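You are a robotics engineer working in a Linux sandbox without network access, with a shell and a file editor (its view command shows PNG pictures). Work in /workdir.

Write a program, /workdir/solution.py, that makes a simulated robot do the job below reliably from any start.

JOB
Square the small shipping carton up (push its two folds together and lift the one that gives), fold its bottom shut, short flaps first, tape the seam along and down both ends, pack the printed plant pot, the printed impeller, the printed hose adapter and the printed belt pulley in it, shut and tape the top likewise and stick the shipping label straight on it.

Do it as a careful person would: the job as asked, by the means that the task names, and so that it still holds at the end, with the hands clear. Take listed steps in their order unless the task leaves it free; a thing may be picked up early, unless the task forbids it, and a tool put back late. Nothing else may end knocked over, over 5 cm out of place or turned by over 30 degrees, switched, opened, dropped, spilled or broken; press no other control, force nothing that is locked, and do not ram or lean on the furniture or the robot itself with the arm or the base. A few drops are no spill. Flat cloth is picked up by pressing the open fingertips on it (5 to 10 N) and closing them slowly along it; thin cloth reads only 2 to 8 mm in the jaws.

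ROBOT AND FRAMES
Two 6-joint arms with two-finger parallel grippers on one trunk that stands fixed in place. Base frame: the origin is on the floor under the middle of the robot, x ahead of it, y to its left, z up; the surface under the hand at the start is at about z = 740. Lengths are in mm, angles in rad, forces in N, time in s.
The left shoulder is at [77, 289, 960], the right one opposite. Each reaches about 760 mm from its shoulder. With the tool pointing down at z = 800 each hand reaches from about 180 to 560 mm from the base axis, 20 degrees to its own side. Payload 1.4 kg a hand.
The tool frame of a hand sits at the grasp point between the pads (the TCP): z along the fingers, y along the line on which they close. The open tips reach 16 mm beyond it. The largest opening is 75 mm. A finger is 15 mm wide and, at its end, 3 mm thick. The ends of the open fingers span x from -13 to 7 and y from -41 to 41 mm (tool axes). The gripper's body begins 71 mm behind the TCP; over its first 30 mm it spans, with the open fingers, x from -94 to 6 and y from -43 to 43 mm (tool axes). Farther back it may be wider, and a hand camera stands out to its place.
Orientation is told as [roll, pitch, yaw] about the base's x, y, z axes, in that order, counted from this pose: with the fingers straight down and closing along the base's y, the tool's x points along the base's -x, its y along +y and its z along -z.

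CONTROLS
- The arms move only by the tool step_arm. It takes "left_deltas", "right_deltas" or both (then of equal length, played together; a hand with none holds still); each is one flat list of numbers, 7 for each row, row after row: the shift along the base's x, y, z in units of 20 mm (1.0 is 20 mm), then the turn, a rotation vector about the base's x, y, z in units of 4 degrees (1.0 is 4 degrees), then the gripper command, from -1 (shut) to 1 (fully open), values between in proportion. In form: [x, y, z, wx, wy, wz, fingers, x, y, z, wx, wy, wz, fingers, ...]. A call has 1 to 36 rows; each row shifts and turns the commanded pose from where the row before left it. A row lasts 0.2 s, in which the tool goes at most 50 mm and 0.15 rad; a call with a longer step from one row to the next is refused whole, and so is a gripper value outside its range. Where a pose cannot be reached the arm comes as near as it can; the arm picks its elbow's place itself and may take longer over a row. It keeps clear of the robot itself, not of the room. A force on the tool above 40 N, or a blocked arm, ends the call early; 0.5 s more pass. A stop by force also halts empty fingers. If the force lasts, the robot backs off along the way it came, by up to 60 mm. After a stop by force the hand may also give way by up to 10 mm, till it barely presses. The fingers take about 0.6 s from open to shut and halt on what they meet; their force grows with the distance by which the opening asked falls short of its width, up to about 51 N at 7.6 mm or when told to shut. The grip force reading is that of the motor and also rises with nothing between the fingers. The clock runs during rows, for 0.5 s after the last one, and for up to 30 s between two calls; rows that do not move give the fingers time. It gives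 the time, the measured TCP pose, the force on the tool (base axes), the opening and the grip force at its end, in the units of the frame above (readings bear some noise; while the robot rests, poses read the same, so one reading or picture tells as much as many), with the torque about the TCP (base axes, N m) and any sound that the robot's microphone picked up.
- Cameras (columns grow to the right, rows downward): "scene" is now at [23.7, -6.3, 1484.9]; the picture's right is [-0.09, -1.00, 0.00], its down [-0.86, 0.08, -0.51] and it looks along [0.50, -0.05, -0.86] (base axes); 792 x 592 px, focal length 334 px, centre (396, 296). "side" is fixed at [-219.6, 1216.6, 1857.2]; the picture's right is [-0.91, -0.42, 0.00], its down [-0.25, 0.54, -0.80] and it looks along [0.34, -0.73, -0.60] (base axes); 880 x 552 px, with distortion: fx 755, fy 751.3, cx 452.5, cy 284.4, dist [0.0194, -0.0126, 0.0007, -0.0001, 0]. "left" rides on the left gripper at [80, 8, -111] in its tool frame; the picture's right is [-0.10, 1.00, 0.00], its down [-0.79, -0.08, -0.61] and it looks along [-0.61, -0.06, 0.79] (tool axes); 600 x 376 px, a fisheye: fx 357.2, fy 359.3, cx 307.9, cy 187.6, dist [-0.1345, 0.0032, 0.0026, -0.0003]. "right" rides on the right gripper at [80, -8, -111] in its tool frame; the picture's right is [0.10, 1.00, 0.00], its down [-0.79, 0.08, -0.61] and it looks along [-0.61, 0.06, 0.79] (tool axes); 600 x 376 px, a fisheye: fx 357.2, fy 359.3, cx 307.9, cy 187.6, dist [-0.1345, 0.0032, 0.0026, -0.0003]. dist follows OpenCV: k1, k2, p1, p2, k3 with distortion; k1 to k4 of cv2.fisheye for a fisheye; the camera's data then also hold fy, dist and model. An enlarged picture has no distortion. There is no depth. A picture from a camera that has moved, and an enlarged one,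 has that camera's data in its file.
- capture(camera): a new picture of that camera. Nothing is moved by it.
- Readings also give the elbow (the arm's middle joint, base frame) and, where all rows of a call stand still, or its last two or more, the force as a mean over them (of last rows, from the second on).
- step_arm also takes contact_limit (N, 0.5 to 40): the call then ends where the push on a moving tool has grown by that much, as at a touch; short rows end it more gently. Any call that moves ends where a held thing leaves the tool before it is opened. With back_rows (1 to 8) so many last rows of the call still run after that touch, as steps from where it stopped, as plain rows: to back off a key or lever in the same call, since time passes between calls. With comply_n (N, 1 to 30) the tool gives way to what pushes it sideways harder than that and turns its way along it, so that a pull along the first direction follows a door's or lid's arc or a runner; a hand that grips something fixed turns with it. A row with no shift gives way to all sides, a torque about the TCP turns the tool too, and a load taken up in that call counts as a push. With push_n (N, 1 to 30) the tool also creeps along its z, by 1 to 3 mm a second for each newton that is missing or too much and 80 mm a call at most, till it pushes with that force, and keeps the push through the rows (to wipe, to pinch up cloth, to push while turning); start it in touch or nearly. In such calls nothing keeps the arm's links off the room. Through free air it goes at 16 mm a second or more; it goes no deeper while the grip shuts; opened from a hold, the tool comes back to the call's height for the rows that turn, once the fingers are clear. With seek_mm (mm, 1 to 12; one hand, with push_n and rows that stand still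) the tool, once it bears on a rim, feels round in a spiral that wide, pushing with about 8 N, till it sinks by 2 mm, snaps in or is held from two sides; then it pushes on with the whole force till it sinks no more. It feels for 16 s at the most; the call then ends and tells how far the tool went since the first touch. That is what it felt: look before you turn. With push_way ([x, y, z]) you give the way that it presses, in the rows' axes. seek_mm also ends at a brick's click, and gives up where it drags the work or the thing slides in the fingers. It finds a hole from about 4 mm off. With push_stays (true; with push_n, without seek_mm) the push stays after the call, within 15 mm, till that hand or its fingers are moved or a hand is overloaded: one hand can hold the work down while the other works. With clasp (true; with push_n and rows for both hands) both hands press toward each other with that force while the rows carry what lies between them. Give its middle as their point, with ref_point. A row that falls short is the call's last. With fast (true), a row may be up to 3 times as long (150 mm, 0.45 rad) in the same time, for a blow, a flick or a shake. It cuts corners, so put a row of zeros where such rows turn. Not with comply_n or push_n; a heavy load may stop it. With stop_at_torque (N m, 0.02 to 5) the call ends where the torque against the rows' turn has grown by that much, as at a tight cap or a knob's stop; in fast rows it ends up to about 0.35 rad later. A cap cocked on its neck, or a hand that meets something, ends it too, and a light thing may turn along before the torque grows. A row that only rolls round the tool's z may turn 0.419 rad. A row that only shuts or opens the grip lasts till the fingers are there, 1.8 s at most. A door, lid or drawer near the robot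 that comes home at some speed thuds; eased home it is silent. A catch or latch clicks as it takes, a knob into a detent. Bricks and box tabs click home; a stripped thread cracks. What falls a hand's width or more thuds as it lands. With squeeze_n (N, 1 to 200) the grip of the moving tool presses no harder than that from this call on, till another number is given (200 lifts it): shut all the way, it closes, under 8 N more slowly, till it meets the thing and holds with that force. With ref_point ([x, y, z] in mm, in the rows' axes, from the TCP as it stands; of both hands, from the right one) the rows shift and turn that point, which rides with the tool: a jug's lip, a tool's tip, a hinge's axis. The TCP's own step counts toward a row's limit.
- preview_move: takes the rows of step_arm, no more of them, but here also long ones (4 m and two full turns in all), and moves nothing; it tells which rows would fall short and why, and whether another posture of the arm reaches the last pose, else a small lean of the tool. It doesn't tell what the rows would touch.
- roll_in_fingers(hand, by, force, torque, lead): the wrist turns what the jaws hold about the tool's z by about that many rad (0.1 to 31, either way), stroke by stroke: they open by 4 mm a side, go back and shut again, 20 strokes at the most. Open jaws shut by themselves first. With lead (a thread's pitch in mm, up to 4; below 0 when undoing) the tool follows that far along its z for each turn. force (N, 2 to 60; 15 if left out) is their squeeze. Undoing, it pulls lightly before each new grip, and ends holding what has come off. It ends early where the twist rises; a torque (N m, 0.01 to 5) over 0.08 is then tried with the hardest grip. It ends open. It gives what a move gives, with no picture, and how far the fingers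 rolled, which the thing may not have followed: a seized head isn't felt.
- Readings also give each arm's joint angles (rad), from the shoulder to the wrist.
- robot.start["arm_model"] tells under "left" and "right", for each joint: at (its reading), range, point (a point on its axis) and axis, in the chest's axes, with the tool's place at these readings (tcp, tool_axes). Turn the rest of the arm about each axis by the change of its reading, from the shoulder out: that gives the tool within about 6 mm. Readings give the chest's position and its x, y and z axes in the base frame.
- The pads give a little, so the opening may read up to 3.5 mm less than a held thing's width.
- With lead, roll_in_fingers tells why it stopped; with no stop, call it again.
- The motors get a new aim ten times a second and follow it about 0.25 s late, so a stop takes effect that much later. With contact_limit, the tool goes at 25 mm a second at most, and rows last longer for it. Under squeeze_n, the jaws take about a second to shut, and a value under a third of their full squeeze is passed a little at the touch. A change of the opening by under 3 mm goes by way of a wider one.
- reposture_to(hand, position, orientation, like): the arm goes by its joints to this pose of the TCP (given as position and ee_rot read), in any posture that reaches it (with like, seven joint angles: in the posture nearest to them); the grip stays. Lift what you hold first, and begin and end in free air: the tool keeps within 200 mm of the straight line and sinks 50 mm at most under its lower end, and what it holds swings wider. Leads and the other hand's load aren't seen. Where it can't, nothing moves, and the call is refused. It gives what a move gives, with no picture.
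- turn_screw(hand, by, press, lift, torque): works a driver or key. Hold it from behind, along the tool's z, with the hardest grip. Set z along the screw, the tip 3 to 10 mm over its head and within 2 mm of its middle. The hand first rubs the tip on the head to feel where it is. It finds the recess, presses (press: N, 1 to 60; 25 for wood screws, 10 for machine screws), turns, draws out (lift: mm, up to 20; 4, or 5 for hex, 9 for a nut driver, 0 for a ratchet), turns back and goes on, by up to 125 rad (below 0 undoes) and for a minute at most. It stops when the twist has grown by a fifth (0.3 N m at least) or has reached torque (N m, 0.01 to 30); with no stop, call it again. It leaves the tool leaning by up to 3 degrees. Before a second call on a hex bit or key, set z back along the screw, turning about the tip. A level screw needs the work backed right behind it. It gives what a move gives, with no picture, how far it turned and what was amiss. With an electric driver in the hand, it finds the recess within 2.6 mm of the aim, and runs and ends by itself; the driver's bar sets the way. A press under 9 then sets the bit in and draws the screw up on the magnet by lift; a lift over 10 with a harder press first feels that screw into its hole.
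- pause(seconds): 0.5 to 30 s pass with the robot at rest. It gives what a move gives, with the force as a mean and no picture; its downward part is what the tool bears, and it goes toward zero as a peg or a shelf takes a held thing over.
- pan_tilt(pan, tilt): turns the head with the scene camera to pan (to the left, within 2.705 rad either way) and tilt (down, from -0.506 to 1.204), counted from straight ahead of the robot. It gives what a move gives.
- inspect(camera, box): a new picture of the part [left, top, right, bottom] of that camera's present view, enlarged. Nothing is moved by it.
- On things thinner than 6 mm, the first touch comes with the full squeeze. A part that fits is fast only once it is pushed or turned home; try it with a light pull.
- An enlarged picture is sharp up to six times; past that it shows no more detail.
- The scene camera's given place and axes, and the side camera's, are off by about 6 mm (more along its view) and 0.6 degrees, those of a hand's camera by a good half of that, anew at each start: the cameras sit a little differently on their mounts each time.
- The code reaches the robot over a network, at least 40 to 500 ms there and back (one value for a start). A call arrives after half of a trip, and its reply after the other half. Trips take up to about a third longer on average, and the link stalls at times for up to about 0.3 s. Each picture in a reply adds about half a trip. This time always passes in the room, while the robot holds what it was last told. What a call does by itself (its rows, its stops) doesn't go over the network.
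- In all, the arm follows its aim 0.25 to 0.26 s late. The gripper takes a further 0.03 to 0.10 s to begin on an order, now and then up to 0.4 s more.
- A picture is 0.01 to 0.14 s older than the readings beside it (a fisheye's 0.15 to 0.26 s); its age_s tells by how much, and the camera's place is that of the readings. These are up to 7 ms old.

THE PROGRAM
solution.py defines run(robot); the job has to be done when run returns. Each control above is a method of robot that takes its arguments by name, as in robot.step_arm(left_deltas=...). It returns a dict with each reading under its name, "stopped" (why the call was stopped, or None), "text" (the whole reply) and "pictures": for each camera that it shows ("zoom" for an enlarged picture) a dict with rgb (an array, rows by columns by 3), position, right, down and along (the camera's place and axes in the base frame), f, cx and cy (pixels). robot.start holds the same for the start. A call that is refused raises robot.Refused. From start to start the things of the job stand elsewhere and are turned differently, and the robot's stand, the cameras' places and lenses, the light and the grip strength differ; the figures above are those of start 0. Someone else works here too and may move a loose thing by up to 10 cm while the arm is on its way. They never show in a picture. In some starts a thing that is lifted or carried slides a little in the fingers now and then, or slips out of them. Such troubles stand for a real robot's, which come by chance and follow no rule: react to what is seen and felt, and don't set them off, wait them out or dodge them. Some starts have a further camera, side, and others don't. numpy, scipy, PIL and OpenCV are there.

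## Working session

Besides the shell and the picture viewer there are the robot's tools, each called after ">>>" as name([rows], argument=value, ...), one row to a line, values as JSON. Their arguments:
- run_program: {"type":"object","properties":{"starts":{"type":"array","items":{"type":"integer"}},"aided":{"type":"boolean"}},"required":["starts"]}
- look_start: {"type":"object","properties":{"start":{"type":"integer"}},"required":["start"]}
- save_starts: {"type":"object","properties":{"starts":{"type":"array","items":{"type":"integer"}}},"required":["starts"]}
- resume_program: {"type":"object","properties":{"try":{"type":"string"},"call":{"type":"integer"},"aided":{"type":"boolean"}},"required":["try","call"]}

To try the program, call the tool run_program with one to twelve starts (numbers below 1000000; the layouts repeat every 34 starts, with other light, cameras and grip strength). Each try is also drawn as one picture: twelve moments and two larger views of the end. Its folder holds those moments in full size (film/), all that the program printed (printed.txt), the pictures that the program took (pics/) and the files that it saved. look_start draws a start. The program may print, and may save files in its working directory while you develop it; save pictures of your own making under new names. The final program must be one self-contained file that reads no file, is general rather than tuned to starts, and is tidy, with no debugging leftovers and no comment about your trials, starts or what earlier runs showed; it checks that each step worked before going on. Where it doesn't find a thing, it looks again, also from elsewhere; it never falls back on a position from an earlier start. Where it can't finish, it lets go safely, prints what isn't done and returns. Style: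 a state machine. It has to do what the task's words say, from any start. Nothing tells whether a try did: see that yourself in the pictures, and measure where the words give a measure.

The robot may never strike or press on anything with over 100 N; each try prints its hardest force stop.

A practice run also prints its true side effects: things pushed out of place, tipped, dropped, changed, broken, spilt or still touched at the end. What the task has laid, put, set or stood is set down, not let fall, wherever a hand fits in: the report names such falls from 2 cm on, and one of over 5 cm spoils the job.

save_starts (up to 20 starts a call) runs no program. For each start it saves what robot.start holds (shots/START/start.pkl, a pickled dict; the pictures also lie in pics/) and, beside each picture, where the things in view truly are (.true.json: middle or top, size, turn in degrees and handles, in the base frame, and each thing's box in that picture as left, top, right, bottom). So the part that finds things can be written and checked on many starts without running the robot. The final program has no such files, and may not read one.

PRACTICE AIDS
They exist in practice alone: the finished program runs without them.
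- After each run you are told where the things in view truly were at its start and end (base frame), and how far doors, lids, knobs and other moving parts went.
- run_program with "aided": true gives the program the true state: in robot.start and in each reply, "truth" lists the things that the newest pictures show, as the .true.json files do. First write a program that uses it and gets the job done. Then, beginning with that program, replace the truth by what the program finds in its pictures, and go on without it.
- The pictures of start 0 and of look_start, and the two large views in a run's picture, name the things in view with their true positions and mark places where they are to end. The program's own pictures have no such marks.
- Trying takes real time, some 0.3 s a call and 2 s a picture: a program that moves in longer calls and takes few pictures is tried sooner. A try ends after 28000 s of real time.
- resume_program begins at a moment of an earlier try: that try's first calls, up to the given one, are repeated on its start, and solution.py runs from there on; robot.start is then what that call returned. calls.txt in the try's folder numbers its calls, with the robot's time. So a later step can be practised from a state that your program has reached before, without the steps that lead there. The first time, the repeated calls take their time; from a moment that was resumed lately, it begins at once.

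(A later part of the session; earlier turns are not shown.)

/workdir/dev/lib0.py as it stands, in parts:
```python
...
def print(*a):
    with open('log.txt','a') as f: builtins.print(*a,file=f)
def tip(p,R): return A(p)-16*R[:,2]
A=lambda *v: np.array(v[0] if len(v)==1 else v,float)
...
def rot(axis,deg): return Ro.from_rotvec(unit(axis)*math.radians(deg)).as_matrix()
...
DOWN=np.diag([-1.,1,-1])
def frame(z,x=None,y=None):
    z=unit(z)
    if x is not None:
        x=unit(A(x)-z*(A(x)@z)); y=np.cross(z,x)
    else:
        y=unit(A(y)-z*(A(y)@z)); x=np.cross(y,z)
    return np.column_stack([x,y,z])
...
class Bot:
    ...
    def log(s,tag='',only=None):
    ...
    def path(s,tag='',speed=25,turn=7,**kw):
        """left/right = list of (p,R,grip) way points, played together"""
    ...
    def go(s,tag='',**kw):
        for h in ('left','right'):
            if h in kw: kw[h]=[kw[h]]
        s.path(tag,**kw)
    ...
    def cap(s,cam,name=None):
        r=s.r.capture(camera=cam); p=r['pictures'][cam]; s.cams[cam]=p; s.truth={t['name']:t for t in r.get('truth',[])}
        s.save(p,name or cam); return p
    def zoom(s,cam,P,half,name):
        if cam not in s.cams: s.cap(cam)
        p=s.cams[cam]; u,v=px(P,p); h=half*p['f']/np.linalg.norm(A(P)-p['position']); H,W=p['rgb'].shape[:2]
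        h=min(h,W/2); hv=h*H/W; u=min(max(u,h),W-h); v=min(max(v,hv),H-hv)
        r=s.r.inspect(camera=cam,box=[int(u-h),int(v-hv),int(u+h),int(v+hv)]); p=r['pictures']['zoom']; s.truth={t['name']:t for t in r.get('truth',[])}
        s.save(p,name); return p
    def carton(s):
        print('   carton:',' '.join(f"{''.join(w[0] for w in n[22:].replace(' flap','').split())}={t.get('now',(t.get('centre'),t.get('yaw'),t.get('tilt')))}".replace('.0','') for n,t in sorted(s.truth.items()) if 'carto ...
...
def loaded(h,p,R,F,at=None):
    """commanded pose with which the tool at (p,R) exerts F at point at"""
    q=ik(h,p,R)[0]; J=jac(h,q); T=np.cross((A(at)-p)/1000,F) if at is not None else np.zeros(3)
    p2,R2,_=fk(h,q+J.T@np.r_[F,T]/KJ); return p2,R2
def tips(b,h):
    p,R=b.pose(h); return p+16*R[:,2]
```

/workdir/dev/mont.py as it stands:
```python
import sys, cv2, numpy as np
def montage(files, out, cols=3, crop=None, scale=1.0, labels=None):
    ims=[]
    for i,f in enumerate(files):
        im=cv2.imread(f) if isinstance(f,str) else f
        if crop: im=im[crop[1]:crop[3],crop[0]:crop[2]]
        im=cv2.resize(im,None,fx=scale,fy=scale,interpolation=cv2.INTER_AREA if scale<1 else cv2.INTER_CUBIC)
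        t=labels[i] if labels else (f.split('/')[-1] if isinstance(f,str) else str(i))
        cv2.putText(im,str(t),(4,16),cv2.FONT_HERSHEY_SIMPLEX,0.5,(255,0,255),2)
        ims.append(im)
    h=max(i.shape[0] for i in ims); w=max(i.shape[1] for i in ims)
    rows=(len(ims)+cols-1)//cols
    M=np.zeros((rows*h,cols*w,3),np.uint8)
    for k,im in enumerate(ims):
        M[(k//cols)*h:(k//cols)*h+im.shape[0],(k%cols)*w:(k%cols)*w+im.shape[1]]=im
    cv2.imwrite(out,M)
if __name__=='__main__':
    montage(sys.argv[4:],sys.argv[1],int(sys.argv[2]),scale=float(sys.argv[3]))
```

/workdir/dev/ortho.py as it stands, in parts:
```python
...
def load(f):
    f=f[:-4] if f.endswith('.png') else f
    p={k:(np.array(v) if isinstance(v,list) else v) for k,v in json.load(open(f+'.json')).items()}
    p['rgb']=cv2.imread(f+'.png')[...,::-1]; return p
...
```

>>> run_program(starts=[8], aided=true)

```text
start 8: the program ran to its end; ended at 48 s after 32 calls; force stops 0; side effects: order box front bottom is still touched; picture: runs/009_start8/film.png
truly, at the start (base frame, mm): small shipping carton middle [424.0, -26.0, 742.0], turned -79.0 degrees; printed plant pot middle [364.0, 359.0, 764.0], turned -7.0 degrees; small shipping carton inside top [380.0, -34.0, 818.0], turned -79.0 degrees; printed impeller middle [611.0, 130.0, 753.0], turned 91.0 degrees; printed hose adapter middle [311.0, -262.0, 759.0], turned 70.0 degrees; printed belt pulley middle [319.0, -412.0, 751.0], turned -21.0 degrees; shipping label middle [567.0, 278.0, 815.0], turned -43.0 degrees; small shipping carton back bottom flap middle [365.0, -190.0, 751.0], turned to 0.0 degrees (shut 90.0, open 0.0); cooling duct middle [355.0, 482.0, 750.0], turned -90.0 degrees; steel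 thumb nut middle [350.0, 600.0, 749.0], turned -90.0 degrees; small shipping carton back wall middle [452.0, -173.0, 751.0], turned to 178.0 degrees (shut 90.0, open 0.0); silicone heater cover middle [440.0, 470.0, 751.0], turned -90.0 degrees; small shipping carton front bottom flap middle [337.0, -43.0, 742.0], turned to 0.0 degrees (shut 90.0, open 0.0); small shipping carton left bottom flap middle [334.0, -7.0, 748.0], turned to 0.0 degrees (shut 90.0, open 0.0); clogged nozzle middle [520.0, 484.0, 764.0], turned -90.0 degrees; small shipping carton back top flap middle [539.0, -157.0, 751.0], turned to 0.0 degrees (shut 90.0, open 0.0)
truly, at the end (base frame, mm): small shipping carton middle [434.0, -17.0, 742.0], turned -79.0 degrees; printed plant pot middle [364.0, 359.0, 764.0], turned -7.0 degrees; small shipping carton inside top [390.0, -25.0, 818.0], turned -79.0 degrees; printed impeller middle [611.0, 130.0, 753.0], turned 91.0 degrees; printed hose adapter middle [311.0, -262.0, 759.0], turned 70.0 degrees; printed belt pulley middle [319.0, -412.0, 751.0], turned -21.0 degrees; shipping label middle [567.0, 278.0, 815.0], turned -43.0 degrees; small shipping carton front bottom flap middle [347.0, -34.0, 742.0], turned to -0.1 degrees (shut 90.0, open 0.0); small shipping carton left bottom flap middle [342.0, 13.0, 784.0], turned to 0.1 degrees (shut 90.0, open 0.0); small shipping carton left wall middle [425.0, 29.0, 785.0], turned to 31.5 degrees (shut 90.0, open 0.0); small shipping carton back bottom flap middle [371.0, -159.0, 824.0], turned to 0.0 degrees (shut 90.0, open 0.0); small shipping carton right wall middle [468.0, -189.0, 781.0], turned to 31.5 degrees (shut 90.0, open 0.0); small shipping carton right bottom flap middle [384.0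, -205.0, 781.0], turned to -0.0 degrees (shut 90.0, open 0.0); red tape gun middle [555.0, -354.0, 769.0], turned -5.0 degrees; small shipping carton back wall middle [459.0, -142.0, 824.0], turned to 148.5 degrees (shut 90.0, open 0.0); small shipping carton back top flap middle [546.0, -125.0, 824.0], turned to 0.0 degrees (shut 90.0, open 0.0)
truly, parts that move: small shipping carton back bottom flap turns from 90 (shut) to 0 (open) degrees: 0 at the start, 0 to 0 on the way, 0 at the end; small shipping carton back wall turns from 90 (shut) to 0 (open) degrees: 178 at the start, 93 to 178 on the way, 148.5 at the end; small shipping carton front bottom flap turns from 90 (shut) to 0 (open) degrees: 0 at the start, -0.1 to 0 on the way, -0.1 at the end; small shipping carton left bottom flap turns from 90 (shut) to 0 (open) degrees: 0 at the start, 0 to 0.1 on the way, 0.1 at the end; small shipping carton back top flap turns from 90 (shut) to 0 (open) degrees: 0 at the start, 0 to 0 on the way, 0 at the end; small shipping carton left wall turns from 90 (shut) to 0 (open) degrees: 2 at the start, 2 to 87 on the way, 31.5 at the end; small shipping carton left top flap turns from 90 (shut) to 0 (open) degrees: 0 at the start, 0 to 0 on the way, 0 at the end; small shipping carton front top flap turns from 90 (shut) to 0 (open) degrees: 0 at the start, 0 to 0 on the way, 0 at the end
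```

```bash
cd /workdir; d=$(ls -d runs/* | tail -1); cat $d/log.txt; python3 dev/mont.py view/a.png 3 0.65 $d/*pin.png $d/{06,08,11,14}_z.png
```

```text
[2.5] away | l 302,300,961 e 2,0,1 r 0,0,0 F 3,1,1 w75.0 | r 300,-298,960 e 0,2,0 r 0,0,0 F 3,1,2 w75.0 
[6.8] over | l 272,-70,875 e 0,3,1 r 0,0,0 F 0,4,1 w0.0 | r 446,-311,875 e -1,1,0 r 0,0,0 F -6,1,-1 w0.0 
[8.3] down | l 273,-75,776 e 1,-2,2 r 0,0,0 F -1,2,2 w0.0 | r 448,-312,777 e 1,-1,2 r 0,0,0 F 2,0,1 w0.0 
[9.9] touch | l 275,-74,762 e -2,-1,14 r 0,0,0 F -4,4,7 w0.0 | r 448,-309,756 e 2,-2,5 r 0,0,0 F 0,-1,6 w0.0 
747.9996849847081 740.3661189621855
[11.2] up | l 276,-71,764 e -1,1,-4 r 0,0,0 F 1,-5,-3 w0.0 | r 447,-308,757 e 1,-1,-1 r 0,0,0 F -1,0,-1 w0.0 
[  18.4 -145.4  750.5]
[13.2] in | l 302,-63,766 e -3,4,-2 r 1,0,0 F -1,1,0 w0.0 
[  15.  -118.9  752. ]
   carton: =([435, -27, 742], -81, 0) bb=0 bt=0 bw=178 fb=-0 ft=0 lb=0.1 lt=0 lw=2
[16.3] pin | l 300,-64,762 e 17,-16,32 r -2,-6,-1 F -2,1,10 w0.0 
[  16.3 -121.5  748.6]
   carton: =([435, -27, 742], -81, 0) bb=0 bt=0 bw=178 fb=-0.1 ft=0 lb=0.1 lt=0 lw=2
[18.7] push | r 446,-292,758 e 3,-14,-1 r -2,-1,0 F 3,-4,0 w0.0 
[260.  -28.  743.1]
   carton: =([435, -26, 742], -81, 0) bb=0 bt=0 bw=178 fb=-0.1 ft=0 lb=0.1 lt=0 lw=2
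[20.6] a5 | r 446,-292,765 e 2,-11,-7 r -2,-1,0 F 7,-3,-5 w0.0 
[259.8 -27.8 750.1]
   carton: =([435, -26, 742], -81, 0) bb=0 bt=0 bw=175.4 fb=-0.1 ft=0 lb=0.1 lt=0 lw=4.6
[22.3] a10 | r 447,-289,776 e 3,-13,-8 r -2,-1,0 F 1,-3,-2 w0.0 
[257.4 -26.2 761.1]
   carton: =([435, -24, 742], -81, 0) bb=0 bt=0 bw=171.3 fb=-0.1 lb=0.1 lt=0 lw=8.7 rb=-0
[24.4] a20 | r 448,-280,800 e 7,-15,-8 r -2,-2,0 F 0,-3,-3 w0.0 
[249.6 -22.9 784.5]
   carton: =([435, -21, 742], -80, 0) bb=0 bt=0 bw=162.4 fb=-0.1 lb=0.1 lt=0 lw=17.6 rb=-0
[27.0] a35 | r 448,-263,831 e 11,-18,-6 r -3,-2,0 F 3,-5,-1 w0.0 
[232.8 -19.5 815.5]
   carton: =([434, -18, 742], -79, 0) bb=0 bt=0 bw=149.3 fb=-0.1 ft=0 lb=0.1 lw=30.7 rb=-0
[29.4] a50 | r 445,-241,860 e 12,-19,-3 r -3,-3,-1 F 9,-6,0 w0.0 
[210.3 -18.3 844.7]
   carton: =([434, -17, 742], -79, 0) bb=0 bt=0 bw=135.5 fb=-0.1 ft=0 lb=0.1 lw=44.5 rb=-0
[32.1] a70 | r 436,-196,887 e 10,-14,0 r -3,-2,-1 F 0,-4,0 w0.0 
[164.6 -18.8 871.6]
   carton: =([434, -17, 742], -79, 0) bb=0 bt=0 bw=113.9 fb=-0.1 lb=0.1 lw=66.1 rb=-0 rt=-0 rw=66.1
[34.8] a90 | r 422,-145,892 e 5,-8,-3 r -2,-1,-1 F 0,-3,0 w0.0 
[111.7 -22.4 877.4]
   carton: =([434, -17, 742], -79, 0) bb=0 bt=0 bw=93 fb=0 lb=0.1 lw=87 rb=-0 rt=-0 rw=87
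[38.0] rel | r 435,-212,877 e 2,0,2 r -1,-1,0 F -2,0,-1 w0.0 
   carton: =([434, -17, 742], -79, 0) bb=0 bt=0 bw=119.7 fb=-0.1 lb=0.1 lw=60.3 rb=-0 rt=-0 rw=60.3
[41.7] rel | r 452,-311,876 e 0,0,1 r -1,0,0 F -4,1,-1 w0.0 
   carton: =([434, -17, 742], -79, 0) bb=0 bt=0 bw=148.5 fb=-0.1 ft=0 lb=0.1 lw=31.5 rb=-0
   carton: =([434, -17, 742], -79, 0) bb=0 bt=0 bw=148.5 fb=-0.1 ft=0 lb=0.1 lw=31.5 rb=-0
```

View /workdir/view/a.png

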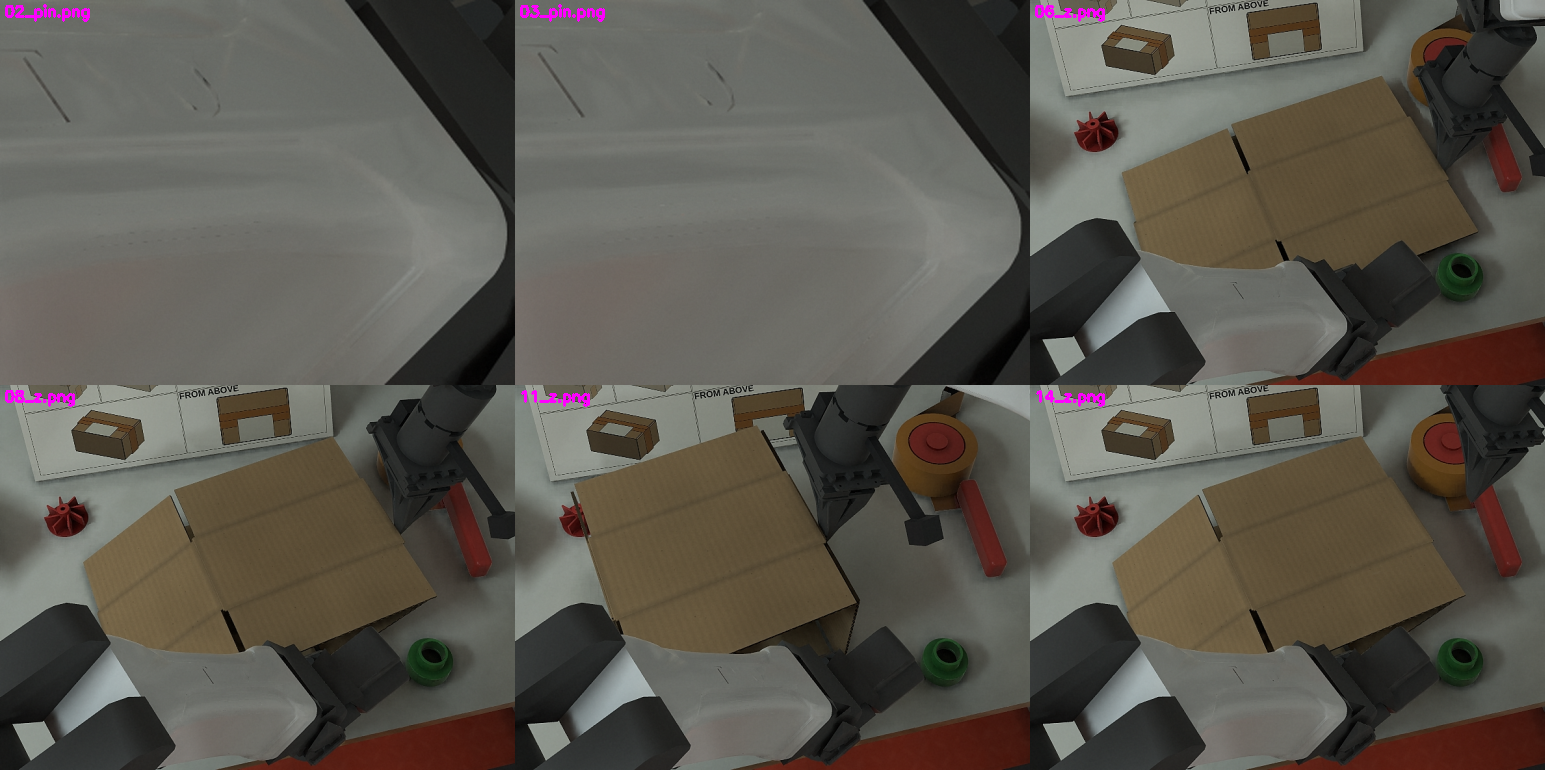

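```bash
cd /workdir; cat runs/009_start8/calls.txt | tr '\n' ';'; ls runs/009_start8/pics | head -20 | tr '\n' ' '
cat > dev/harness.py <<'E'

# ---- development harness: records calls, replays them on resume
import pickle as _pk
class _Rec:
    def __init__(s,robot,resume):
        s._r=robot; s.Refused=robot.Refused; s._f=open('rec.pkl','wb'); s._old=[]; s.n=0
        if resume:
            f=open('/workdir/runs/%s/rec.pkl'%resume[0],'rb')
            s._old=[_pk.load(f) for _ in range(resume[1]+1)]
            s.start=s._take('start',{})
        else:
            s.start=robot.start; s._put('start',{},robot.start)
    def _put(s,name,kw,rep):
        if isinstance(rep,dict):
            rep=dict(rep); rep['pictures']={c:{**p,'rgb':cv2.imencode('.png',p['rgb'],[cv2.IMWRITE_PNG_COMPRESSION,1])[1]} for c,p in rep.get('pictures',{}).items()}
        _pk.dump((name,kw,rep),s._f); s._f.flush()
    def _take(s,name,kw):
        n,k,rep=s._old.pop(0); _pk.dump((n,k,rep),s._f); s._f.flush()
        assert n==name,('replay differs',s.n,n,name)
        if not s._old: print('==== live from call',s.n)
        if not isinstance(rep,dict): raise s.Refused(rep)
        rep=dict(rep); rep['pictures']={c:{**p,'rgb':cv2.imdecode(p['rgb'],cv2.IMREAD_UNCHANGED)} for c,p in rep['pictures'].items()}
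        return rep
    def __getattr__(s,name):
        def f(**kw):
            s.n+=1
            if s._old: return s._take(name,kw)
            try: rep=getattr(s._r,name)(**kw)
            except s.Refused as e: s._put(name,kw,str(e)); raise
            s._put(name,kw,rep); return rep
        return f
_run=run
def run(robot): _run(_Rec(robot,RESUME))
E
cat > mk <<'E'
#!/bin/bash
# mk experiment [try call]
cd /workdir
if [ -n "$2" ]; then R="('$(basename $(ls -d runs/$2*))',$3)"; else R=None; fi
(cat dev/lib0.py dev/$1.py; echo "RESUME=$R"; cat dev/harness.py) > solution.py; echo $R; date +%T
E
cat > lg <<'E'
#!/bin/bash
cd /workdir; d=$(ls -d runs/* | tail -1); echo $d $(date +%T); if grep -q "==== live" $d/log.txt; then sed -n '/==== live/,$p' $d/log.txt; else cat $d/log.txt; fi | tail -n ${1:-60} | cut -c1-260
E
chmod +x mk lg
sed -i "s/o=f\"\[{s.last\['time_s'\]:.1f}\] {tag}\"/o=f\"#{s.r.n} [{s.last['time_s']:.0f}] {tag}\"/" dev/lib0.py; grep -n 'o=f"' dev/lib0.py
cat > dev/e2.py <<'E'
def run(robot):
    b=Bot(robot)
    b.go('away',left=(A(300,300,960),DOWN),right=(A(300,-300,960),DOWN))
    b.cap('scene'); t=b.truth['small shipping carton']
    c=A(t['centre'][0],t['centre'][1],0); u=rot(Z,t['yaw'])@X; v=np.cross(Z,u); M=np.column_stack([u,v,Z])
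    P=lambda a,z,d=0: c+a*u+d*v+z*Z
    RL=frame(.5*v+.15*u-.85*Z,x=-u); RR=frame(.1*v-.3*u-.9*Z,x=-v)
    def L(a,z,d,F=(0,0,0)): return loaded('left',tip(P(a,z,d),RL),RL,A(F),P(a,z,d))
    def Rr(a,z,d,F=(0,0,0)): return loaded('right',tip(P(a,z,d),RR),RR,A(F),P(a,z,d))
    def look(): b.zoom('scene',P(30,800),300,'z'); b.carton()
    b.go('over',left=L(20,860,-150)+(-1,),right=Rr(280,860,-30)+(-1,))
    b.go('down',left=L(20,760,-150),right=Rr(280,760,-30))
    b.go('touch',left=L(20,734,-145),right=Rr(275,735,-30),speed=8)
    zl=tips(b,'left')[2]; zr=tips(b,'right')[2]; print(zl,zr)
    b.go('up',left=L(20,zl+6,-145),right=Rr(275,zr+2,-30),speed=8)
    b.go('in',left=L(20,zl+6,-117),speed=5)
    b.go('pin',left=L(20,zl+3,-116,-10*Z),speed=5)
    b.go('push',right=Rr(262,zr+2,-25,-3*u),speed=5)
    def arc(a):
        r=math.radians(a); off=min(20,a*.5)
        return Rr(112+(150-off)*math.cos(r),743+(150-off)*math.sin(r),-25,-2*u)
    b.path('arc',right=[arc(a) for a in (5,10,20,35,50,70,90)],speed=8); look()
    RR=frame(.1*v-.55*u-.8*Z,x=-v)
    for top in (110,125,140,150):
        b.path('arc',right=[arc(a) for a in range(90,top+1,10)]+[arc(top)],speed=10); look()
        b.path('back',right=[arc(a) for a in range(top-10,30 if top<130 else 50,-15)],speed=15); look()
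        b.path('arc',right=[arc(a) for a in (60,75,90)],speed=15)
E
./mk e2
```

```text
1 2.5 s step_arm;2 2.7 s capture;3 6.8 s step_arm;4 8.3 s step_arm;5 9.9 s step_arm;6 11.2 s step_arm;7 13.2 s step_arm;8 13.4 s inspect;9 16.3 s step_arm;10 16.6 s inspect;11 18.7 s step_arm;12 19.1 s inspect;13 20.6 s step_arm;14 20.8 s inspect;15 22.3 s step_arm;16 22.6 s inspect;17 24.4 s step_arm;18 24.7 s inspect;19 27.0 s step_arm;20 27.3 s inspect;21 29.4 s step_arm;22 29.6 s inspect;23 32.1 s step_arm;24 32.3 s inspect;25 34.8 s step_arm;26 35.1 s inspect;27 38.0 s step_arm;28 38.2 s inspect;29 41.7 s step_arm;30 42.0 s inspect;31 47.8 s pause;32 48.0 s inspect;000_left.json 000_left.png 000_right.json 000_right.png 000_scene.json 000_scene.png 000_side.json 000_side.png 002_scene.json 002_scene.png 009_zoom.json 009_zoom.png 012_zoom.json 012_zoom.png 015_zoom.json 015_zoom.png 017_zoom.json 017_zoom.png 019_zoom.json 019_zoom.png 67:        o=f"#{s.r.n} [{s.last['time_s']:.0f}] {tag}"
None
20:27:31
```

>>> run_program(starts=[8], aided=true)

```text
start 8: the program ran to its end; ended at 69 s after 31 calls; force stops 0; side effects: order box front bottom is still touched; picture: runs/010_start8/film.png
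truly, at the start (base frame, mm): small shipping carton middle [424.0, -26.0, 742.0], turned -79.0 degrees; printed plant pot middle [364.0, 359.0, 764.0], turned -7.0 degrees; small shipping carton inside top [380.0, -34.0, 818.0], turned -79.0 degrees; printed impeller middle [611.0, 130.0, 753.0], turned 91.0 degrees; printed hose adapter middle [311.0, -262.0, 759.0], turned 70.0 degrees; printed belt pulley middle [319.0, -412.0, 751.0], turned -21.0 degrees; shipping label middle [567.0, 278.0, 815.0], turned -43.0 degrees; small shipping carton back bottom flap middle [365.0, -190.0, 751.0], turned to 0.0 degrees (shut 90.0, open 0.0); cooling duct middle [355.0, 482.0, 750.0], turned -90.0 degrees; steel thumb nut middle [350.0, 600.0, 749.0], turned -90.0 degrees; small shipping carton back wall middle [452.0, -173.0, 751.0], turned to 178.0 degrees (shut 90.0, open 0.0); silicone heater cover middle [440.0, 470.0, 751.0], turned -90.0 degrees; small shipping carton front bottom flap middle [337.0, -43.0, 742.0], turned to 0.0 degrees (shut 90.0, open 0.0); small shipping carton left bottom flap middle [334.0, -7.0, 748.0], turned to 0.0 degrees (shut 90.0, open 0.0); clogged nozzle middle [520.0, 484.0, 764.0], turned -90.0 degrees; small shipping carton back top flap middle [539.0, -157.0, 751.0], turned to 0.0 degrees (shut 90.0, open 0.0)
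truly, at the end (base frame, mm): small shipping carton middle [434.0, -8.0, 742.0], turned -77.0 degrees; printed plant pot middle [364.0, 359.0, 764.0], turned -7.0 degrees; small shipping carton inside top [390.0, -18.0, 818.0], turned -77.0 degrees; printed impeller middle [611.0, 130.0, 753.0], turned 91.0 degrees; printed hose adapter middle [311.0, -262.0, 759.0], turned 70.0 degrees; printed belt pulley middle [319.0, -412.0, 751.0], turned -21.0 degrees; shipping label middle [567.0, 278.0, 815.0], turned -43.0 degrees; small shipping carton front bottom flap middle [347.0, -28.0, 742.0], turned to -0.1 degrees (shut 90.0, open 0.0); small shipping carton right bottom flap middle [376.0, -138.0, 818.0], turned to -0.0 degrees (shut 90.0, open 0.0); small shipping carton right wall middle [459.0, -119.0, 819.0], turned to 88.5 degrees (shut 90.0, open 0.0); small shipping carton back bottom flap middle [348.0, -32.0, 895.0], turned to 0.0 degrees (shut 90.0, open 0.0); small shipping carton back wall middle [435.0, -12.0, 895.0], turned to 91.5 degrees (shut 90.0, open 0.0); small shipping carton left bottom flap middle [326.0, 80.0, 819.0], turned to -0.0 degrees (shut 90.0, open 0.0); small shipping carton right top flap middle [542.0, -100.0, 818.0], turned to -0.0 degrees (shut 90.0, open 0.0); small shipping carton back top flap middle [521.0, 8.0, 895.0], turned to 0.0 degrees (shut 90.0, open 0.0); small shipping carton left wall middle [409.0, 99.0, 819.0], turned to 88.5 degrees (shut 90.0, open 0.0)
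truly, parts that move: small shipping carton back bottom flap turns from 90 (shut) to 0 (open) degrees: 0 at the start, 0 to 0 on the way, 0 at the end; small shipping carton back wall turns from 90 (shut) to 0 (open) degrees: 178 at the start, 45 to 178 on the way, 91.5 at the end; small shipping carton front bottom flap turns from 90 (shut) to 0 (open) degrees: 0 at the start, -0.1 to 0 on the way, -0.1 at the end; small shipping carton left bottom flap turns from 90 (shut) to 0 (open) degrees: 0 at the start, 0 to 0 on the way, -0 at the end; small shipping carton back top flap turns from 90 (shut) to 0 (open) degrees: 0 at the start, 0 to 0 on the way, 0 at the end; small shipping carton left wall turns from 90 (shut) to 0 (open) degrees: 2 at the start, 2 to 121.3 on the way, 88.5 at the end; small shipping carton left top flap turns from 90 (shut) to 0 (open) degrees: 0 at the start, 0 to 0 on the way, 0 at the end; small shipping carton front top flap turns from 90 (shut) to 0 (open) degrees: 0 at the start, 0 to 0 on the way, 0 at the end
```

```bash
cd /workdir; ./lg
```

```text
runs/010_start8 20:30:05
#1 [3] away | l 302,300,961 e 2,0,1 r 0,0,0 F 0,1,-1 w75.0 | r 301,-299,959 e 1,1,-1 r 0,0,0 F 7,2,4 w75.0 
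#3 [7] over | l 273,-70,874 e 1,4,1 r 0,0,0 F -1,10,-1 w0.0 | r 446,-311,875 e -1,1,0 r -1,0,0 F -6,1,-1 w0.0 
#4 [8] down | l 274,-74,776 e 1,-1,3 r 0,0,0 F 0,-1,3 w0.0 | r 449,-312,777 e 2,-1,2 r 0,0,0 F 5,-1,0 w0.0 
#5 [10] touch | l 275,-74,762 e -2,-1,14 r 0,0,0 F -4,5,7 w0.0 | r 448,-310,756 e 2,-3,6 r 0,-1,0 F 2,-2,4 w0.0 
747.9815785179817 740.7808281893405
#6 [12] up | l 276,-71,764 e -1,2,-4 r 1,0,0 F 1,-7,-3 w0.0 | r 447,-310,757 e 1,-3,-1 r 0,0,0 F 0,-1,-1 w0.0 
#7 [13] in | l 303,-64,766 e -2,3,-1 r 1,0,0 F -1,2,0 w0.0 
#8 [16] pin | l 300,-66,763 e 18,-17,32 r -3,-6,0 F -1,2,10 w0.0 
#9 [18] push | r 445,-292,758 e 3,-13,-2 r -2,-1,0 F -7,0,0 w0.0 
#10 [25] arc | r 423,-148,887 e 5,-11,-3 r -3,-1,0 F -5,-3,-2 w0.0 
   carton: =([433, -12, 742], -78, 0) bb=0 bt=0 bw=96.1 fb=-0 lb=-0 lw=83.9 rb=-0 rt=-0 rw=83.9
#12 [28] arc | r 413,-105,881 e 4,-6,0 r -1,-1,0 F 2,-2,0 w0.0 
   carton: =([433, -12, 742], -78, 0) bb=0 bt=0 bw=74.3 fb=-0.1 lb=-0 lw=105.7 rb=-0 rt=-0 rw=105.7
#14 [32] back | r 435,-238,843 e -1,1,0 r -1,0,0 F -8,2,0 w0.0 
   carton: =([433, -12, 742], -78, 0) bb=0 bt=0 bw=133.9 fb=-0.1 ft=0 lb=-0 lw=46.1 rb=-0
#16 [35] arc | r 419,-146,886 e 1,-3,-3 r -1,0,0 F 3,-1,0 w0.0 
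#17 [38] arc | r 406,-73,868 e 1,-4,2 r 0,0,0 F 0,-2,1 w0.0 
   carton: =([433, -12, 742], -78, 0) bb=0 bt=0 bw=58.7 fb=-0.1 ft=0 lb=-0 rb=-0 rt=-0 rw=121.3
#19 [43] back | r 436,-238,844 e 0,1,2 r 0,0,0 F 6,-1,0 w0.0 
   carton: =([433, -12, 742], -78, 0) bb=0 bw=117.7 fb=-0.1 lb=-0 lw=62.3 rb=-0 rt=-0 rw=62.3
#21 [46] arc | r 420,-144,887 e 2,-2,-3 r 0,0,0 F 2,-1,0 w0.0 
#22 [50] arc | r 400,-48,851 e 0,-3,7 r 0,0,0 F 2,-3,4 w0.0 
   carton: =([433, -12, 742], -78, 0) bb=0 bt=0 bw=45 fb=-0.1 ft=0 lb=-0 rb=-0 rt=-0 rw=135
#24 [55] back | r 433,-214,866 e 1,1,1 r 0,0,0 F 2,0,1 w0.0 
   carton: =([433, -12, 742], -78, 0) bb=0 bt=0 bw=98.3 fb=-0.1 lb=-0 lw=81.7 rb=-0 rt=-0 rw=81.7
#26 [57] arc | r 419,-144,887 e 1,-1,-2 r 0,0,0 F -2,-2,0 w0.0 
#27 [62] arc | r 401,-43,850 e 3,-11,26 r 0,1,-1 F -1,-8,11 w0.0 
   carton: =([434, -9, 742], -77, 0) bb=0 bt=0 bw=45 fb=-0 ft=0 lb=-0 rb=-0 rt=-0 rw=135
#29 [66] back | r 428,-194,879 e 0,2,2 r -1,0,0 F -3,1,-1 w0.0 
   carton: =([434, -8, 742], -77, 0) bb=0 bw=91.5 fb=-0.1 ft=0 lb=-0 lw=88.5 rb=-0 rt=-0 rw=88.5
#31 [69] arc | r 418,-142,887 e 0,0,-2 r 0,0,0 F -2,-1,0 w0.0 
```

```bash
cd /workdir; python3 - <<'E'
s=open('dev/e2.py').read()
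s+='''    b.path('off',left=[L(20,790,-150),(A(300,300,960),DOWN)],right=[Rr(200,930,-50),Rr(200,950,-150)])
    b.cap('scene'); b.carton(); t=b.truth['small shipping carton']
    c=A(t['centre'][0],t['centre'][1],0); u=rot(Z,t['yaw'])@X; v=np.cross(Z,u)
    R0=frame(v,x=-u)
    b.go('pre',right=(P(0,930,-170),R0,-.2))
    b.path('in',right=[(P(0,895,-160),R0),(P(0,895,-60),R0)])
    b.go('grip',right=(None,None,-1)); look()
    way=[]
    for a in (0,15,30,45,60,75,90):
        Rt=rot(-u,a); off=Rt@(-60*v+77*Z)
        low=min((Rt@(dv*v+dz*Z))[2] for dv in (-126,126) for dz in (-77,77))
        way.append((c-20*v+Z*(740-low+25)+off,Rt@R0))
    b.path('rot',right=way[:4],speed=12,turn=4); look()
    b.path('rot',right=way[4:],speed=12,turn=4); look()
    b.go('down',right=(way[-1][0]-27*Z,None),speed=5); look()
    b.go('open',right=(None,None,-.3))
    b.go('up',right=(way[-1][0]+70*Z,rot(u,15)@way[-1][1]),speed=15); look()
    b.go('away',right=(A(300,-300,1000),DOWN)); look()
    print(b.truth)
'''
open('dev/e2.py','w').write(s)
E
./mk e2 010 31
```

```text
('010_start8',31)
20:32:06
```

>>> resume_program(try="010_start8", call=31, aided=true)

```text
start 8: the program ran to its end; ended at 100 s after 17 calls; force stops 0; side effects: none; picture: runs/011_start8/film.png
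truly, at the start (base frame, mm): small shipping carton middle [424.0, -26.0, 742.0], turned -79.0 degrees; printed plant pot middle [364.0, 359.0, 764.0], turned -7.0 degrees; small shipping carton inside top [380.0, -34.0, 818.0], turned -79.0 degrees; printed impeller middle [611.0, 130.0, 753.0], turned 91.0 degrees; printed hose adapter middle [311.0, -262.0, 759.0], turned 70.0 degrees; printed belt pulley middle [319.0, -412.0, 751.0], turned -21.0 degrees; shipping label middle [567.0, 278.0, 815.0], turned -43.0 degrees; small shipping carton back bottom flap middle [365.0, -190.0, 751.0], turned to 0.0 degrees (shut 90.0, open 0.0); cooling duct middle [355.0, 482.0, 750.0], turned -90.0 degrees; steel thumb nut middle [350.0, 600.0, 749.0], turned -90.0 degrees; small shipping carton back wall middle [452.0, -173.0, 751.0], turned to 178.0 degrees (shut 90.0, open 0.0); silicone heater cover middle [440.0, 470.0, 751.0], turned -90.0 degrees; small shipping carton front bottom flap middle [337.0, -43.0, 742.0], turned to 0.0 degrees (shut 90.0, open 0.0); small shipping carton left bottom flap middle [334.0, -7.0, 748.0], turned to 0.0 degrees (shut 90.0, open 0.0); clogged nozzle middle [520.0, 484.0, 764.0], turned -90.0 degrees; small shipping carton back top flap middle [539.0, -157.0, 751.0], turned to 0.0 degrees (shut 90.0, open 0.0)
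truly, at the end (base frame, mm): small shipping carton middle [446.0, 4.0, 742.0], turned -85.0 degrees; printed plant pot middle [364.0, 359.0, 764.0], turned -7.0 degrees; small shipping carton inside top [401.0, 1.0, 818.0], turned -85.0 degrees; printed impeller middle [611.0, 130.0, 753.0], turned 91.0 degrees; printed hose adapter middle [311.0, -262.0, 759.0], turned 70.0 degrees; printed belt pulley middle [319.0, -412.0, 751.0], turned -21.0 degrees; shipping label middle [567.0, 278.0, 815.0], turned -43.0 degrees; small shipping carton left bottom flap middle [352.0, 107.0, 819.0], turned to -0.0 degrees (shut 90.0, open 0.0); small shipping carton right bottom flap middle [370.0, -116.0, 818.0], turned to -0.0 degrees (shut 90.0, open 0.0); small shipping carton left wall middle [437.0, 114.0, 819.0], turned to 88.6 degrees (shut 90.0, open 0.0); cooling duct middle [355.0, 482.0, 750.0], turned -90.0 degrees; silicone heater cover middle [440.0, 470.0, 751.0], turned -90.0 degrees; small shipping carton right wall middle [455.0, -109.0, 819.0], turned to 88.6 degrees (shut 90.0, open 0.0); small shipping carton back bottom flap middle [357.0, -6.0, 895.0], turned to 0.1 degrees (shut 90.0, open 0.0); small shipping carton left top flap middle [522.0, 121.0, 819.0], turned to 0.0 degrees (shut 90.0, open 0.0); new nozzle middle [520.0, 436.0, 764.0], turned -90.0 degrees
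truly, parts that move: small shipping carton back bottom flap turns from 90 (shut) to 0 (open) degrees: 0 at the start, 0 to 0.1 on the way, 0.1 at the end; small shipping carton back wall turns from 90 (shut) to 0 (open) degrees: 178 at the start, 45 to 178 on the way, 91.4 at the end; small shipping carton front bottom flap turns from 90 (shut) to 0 (open) degrees: 0 at the start, -0.1 to 0 on the way, -0 at the end; small shipping carton left bottom flap turns from 90 (shut) to 0 (open) degrees: 0 at the start, 0 to 0 on the way, -0 at the end; small shipping carton back top flap turns from 90 (shut) to 0 (open) degrees: 0 at the start, 0 to 0 on the way, 0 at the end; small shipping carton left wall turns from 90 (shut) to 0 (open) degrees: 2 at the start, 2 to 135 on the way, 88.6 at the end; small shipping carton left top flap turns from 90 (shut) to 0 (open) degrees: 0 at the start, 0 to 0 on the way, 0 at the end; small shipping carton front top flap turns from 90 (shut) to 0 (open) degrees: 0 at the start, 0 to 0.1 on the way, 0.1 at the end
```

```bash
cd /workdir; ./lg; d=$(ls -d runs/* | tail -1); head -3 $d/calls.txt; tail -2 $d/calls.txt; python3 dev/mont.py view/a.png 3 0.65 $(ls $d/*_z.png | tail -6)
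```

```text
runs/011_start8 20:34:28
==== live from call 31
#31 [69] arc | r 418,-142,887 e 0,0,-2 r 0,0,0 F -2,-1,0 w0.0 
#32 [75] off | l 300,301,960 e 0,1,0 r 0,0,0 F -4,-1,-2 w0.0 | r 317,-256,964 e 2,4,1 r 0,0,0 F 2,0,-2 w0.0 
   carton: =([446, 4, 742], -85, 0) bb=0.1 bw=91.4 lb=-0 lt=0 lw=88.6 rb=-0 rt=-0
   LOW MARGIN right [276.6 -10.8 930. ] -0.272 [  76.6   32.7  160.9 -103.6  161.6   90. ]
#34 [78] pre | r 291,-90,944 e 14,-79,14 r -17,11,27 F 0,-1,0 w30.0 
     ! right hand out of reach, approached as far as the arm can: row 11 (row 11: joint 3 at its end (1 is at the shoulder); short by 17.0 mm and 0.122 rad)
   LOW MARGIN right [286.6  -9.9 895. ] -0.447 [  74.4   46.   157.7 -113.6  159.4   90. ]
   LOW MARGIN right [386.2  -1.2 895. ] -0.232 [  55.6   44.9  146.4 -101.3  140.6   90. ]
#35 [79] in | r 292,-87,943 e -94,-86,48 r -17,11,27 F 1,-1,2 w30.0 
     ! right hand out of reach, approached as far as the arm can: row 1 (row 1: joint 3 at its end (1 is at the shoulder); short by 16.0 mm and 0.105 rad)
   LOW MARGIN right [292.  -87.3 943.3] -0.006 [ 39.2 -26.2 175.3 -43.3  98.5  79.8]
#36 [80] grip | r 291,-88,943 e -1,-1,0 r 0,0,0 F 1,1,0 w0.0 
     ! left_mean force: [-0.98, -0.52, -0.52]
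     ! right_mean force: [0.72, 0.49, -2.48]
   carton: =([446, 4, 742], -85, 0) bb=0.1 bt=0 bw=91.4 fb=-0 lb=-0 lw=88.6 rb=-0 rt=-0 rw=88.6
   LOW MARGIN right [366.3  -3.  919. ] -0.176 [ 58.8  37.3 150.8 -98.1 143.8  90. ]
   LOW MARGIN right [ 438.1    3.3 1005.4] -0.021 [ 43.3  10.6 101.9  29.4 116.  119.2]
#38 [83] rot | r 339,-36,928 e -99,-39,-78 r 2,-40,11 F 0,0,-6 w0.0 
     ! right hand out of reach, approached as far as the arm can: row 7 (row 7: joint 4 at its end (1 is at the shoulder); short by 7.0 mm and 0.035 rad)
   carton: =([446, 4, 742], -85, 0) bb=0.1 bt=0 bw=91.4 fb=-0 lb=-0 lw=88.6 rb=-0 rt=-0 rw=88.6
   LOW MARGIN right [ 462.6    5.5 1003.1] -0.027 [ 38.2  24.   76.9  53.3 105.9 119.5]
   LOW MARGIN right [484.7   7.4 984.5] -0.003 [ 34.   44.7  43.1  79.   97.2 118.1]
   LOW MARGIN right [502.8   9.  951. ] -0.228 [ 30.7  65.1  13.8 101.1  90.  115.7]
#40 [87] rot | r 446,0,994 e -57,-9,43 r 4,-37,2 F -4,-3,-2 w0.0 
     ! right hand out of reach, approached as far as the arm can: row 13 (row 13: joint 6 at its end (1 is at the shoulder); short by 8.0 mm and 0.052 rad)
   carton: =([446, 4, 742], -85, 0) bb=0.1 bt=0 bw=91.4 lb=-0 lt=0 lw=88.6 rb=-0 rt=-0 rw=88.6
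#42 [92] down | r 502,9,924 e 0,0,0 r 0,0,0 F -5,-4,-1 w0.0 
   carton: =([446, 4, 742], -85, 0) bb=0.1 bt=0 bw=91.4 ft=0.1 lt=0 lw=88.6 rb=-0 rt=-0 rw=88.6
#44 [93] open | r 503,10,926 e 0,1,2 r 0,0,0 F -2,-1,-1 w25.9 
     ! left_mean force: [-0.73, -0.7, -0.29]
     ! right_mean force: [-2.99, -1.75, -0.36]
   LOW MARGIN right [ 502.8    9.  1021. ] -0.147 [ 32.9  56.5  13.8  96.4  97.  117.1]
#45 [96] up | r 503,9,1009 e 0,0,-12 r 1,-3,1 F -4,-2,-2 w25.9 
     ! right hand out of reach, approached as far as the arm can: row 7 (row 7: joint 4, 6 at its end (1 is at the shoulder); short by 14.0 mm and 0.052 rad)
   carton: =([446, 4, 742], -85, 0) bb=0.1 bt=0 bw=91.4 lb=-0 lt=0 lw=88.6 rb=-0 rt=-0 rw=88.6
#47 [100] away | r 303,-299,997 e 3,1,-3 r 0,0,-1 F 4,2,3 w25.9 
   carton: =([446, 4, 742], -85, 0) bb=0.1 lb=-0 lt=0 lw=88.6 rb=-0 rw=88.6
{'small shipping carton': {'name': 'small shipping carton', 'centre': [446.0, 4.0, 742.0], 'size': [220.0, 101.0, 4.0], 'yaw': -85.0, 'tilt': 0, 'foot_top_z': [740.0, 743.0]}, 'printed plant pot': {'name': 'printed plant pot', 'centre': [364.0, 359.0, 764.0], 
1 2.6 s step_arm
2 2.9 s capture
3 7.0 s step_arm
47 99.8 s step_arm
48 100.0 s inspect
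```

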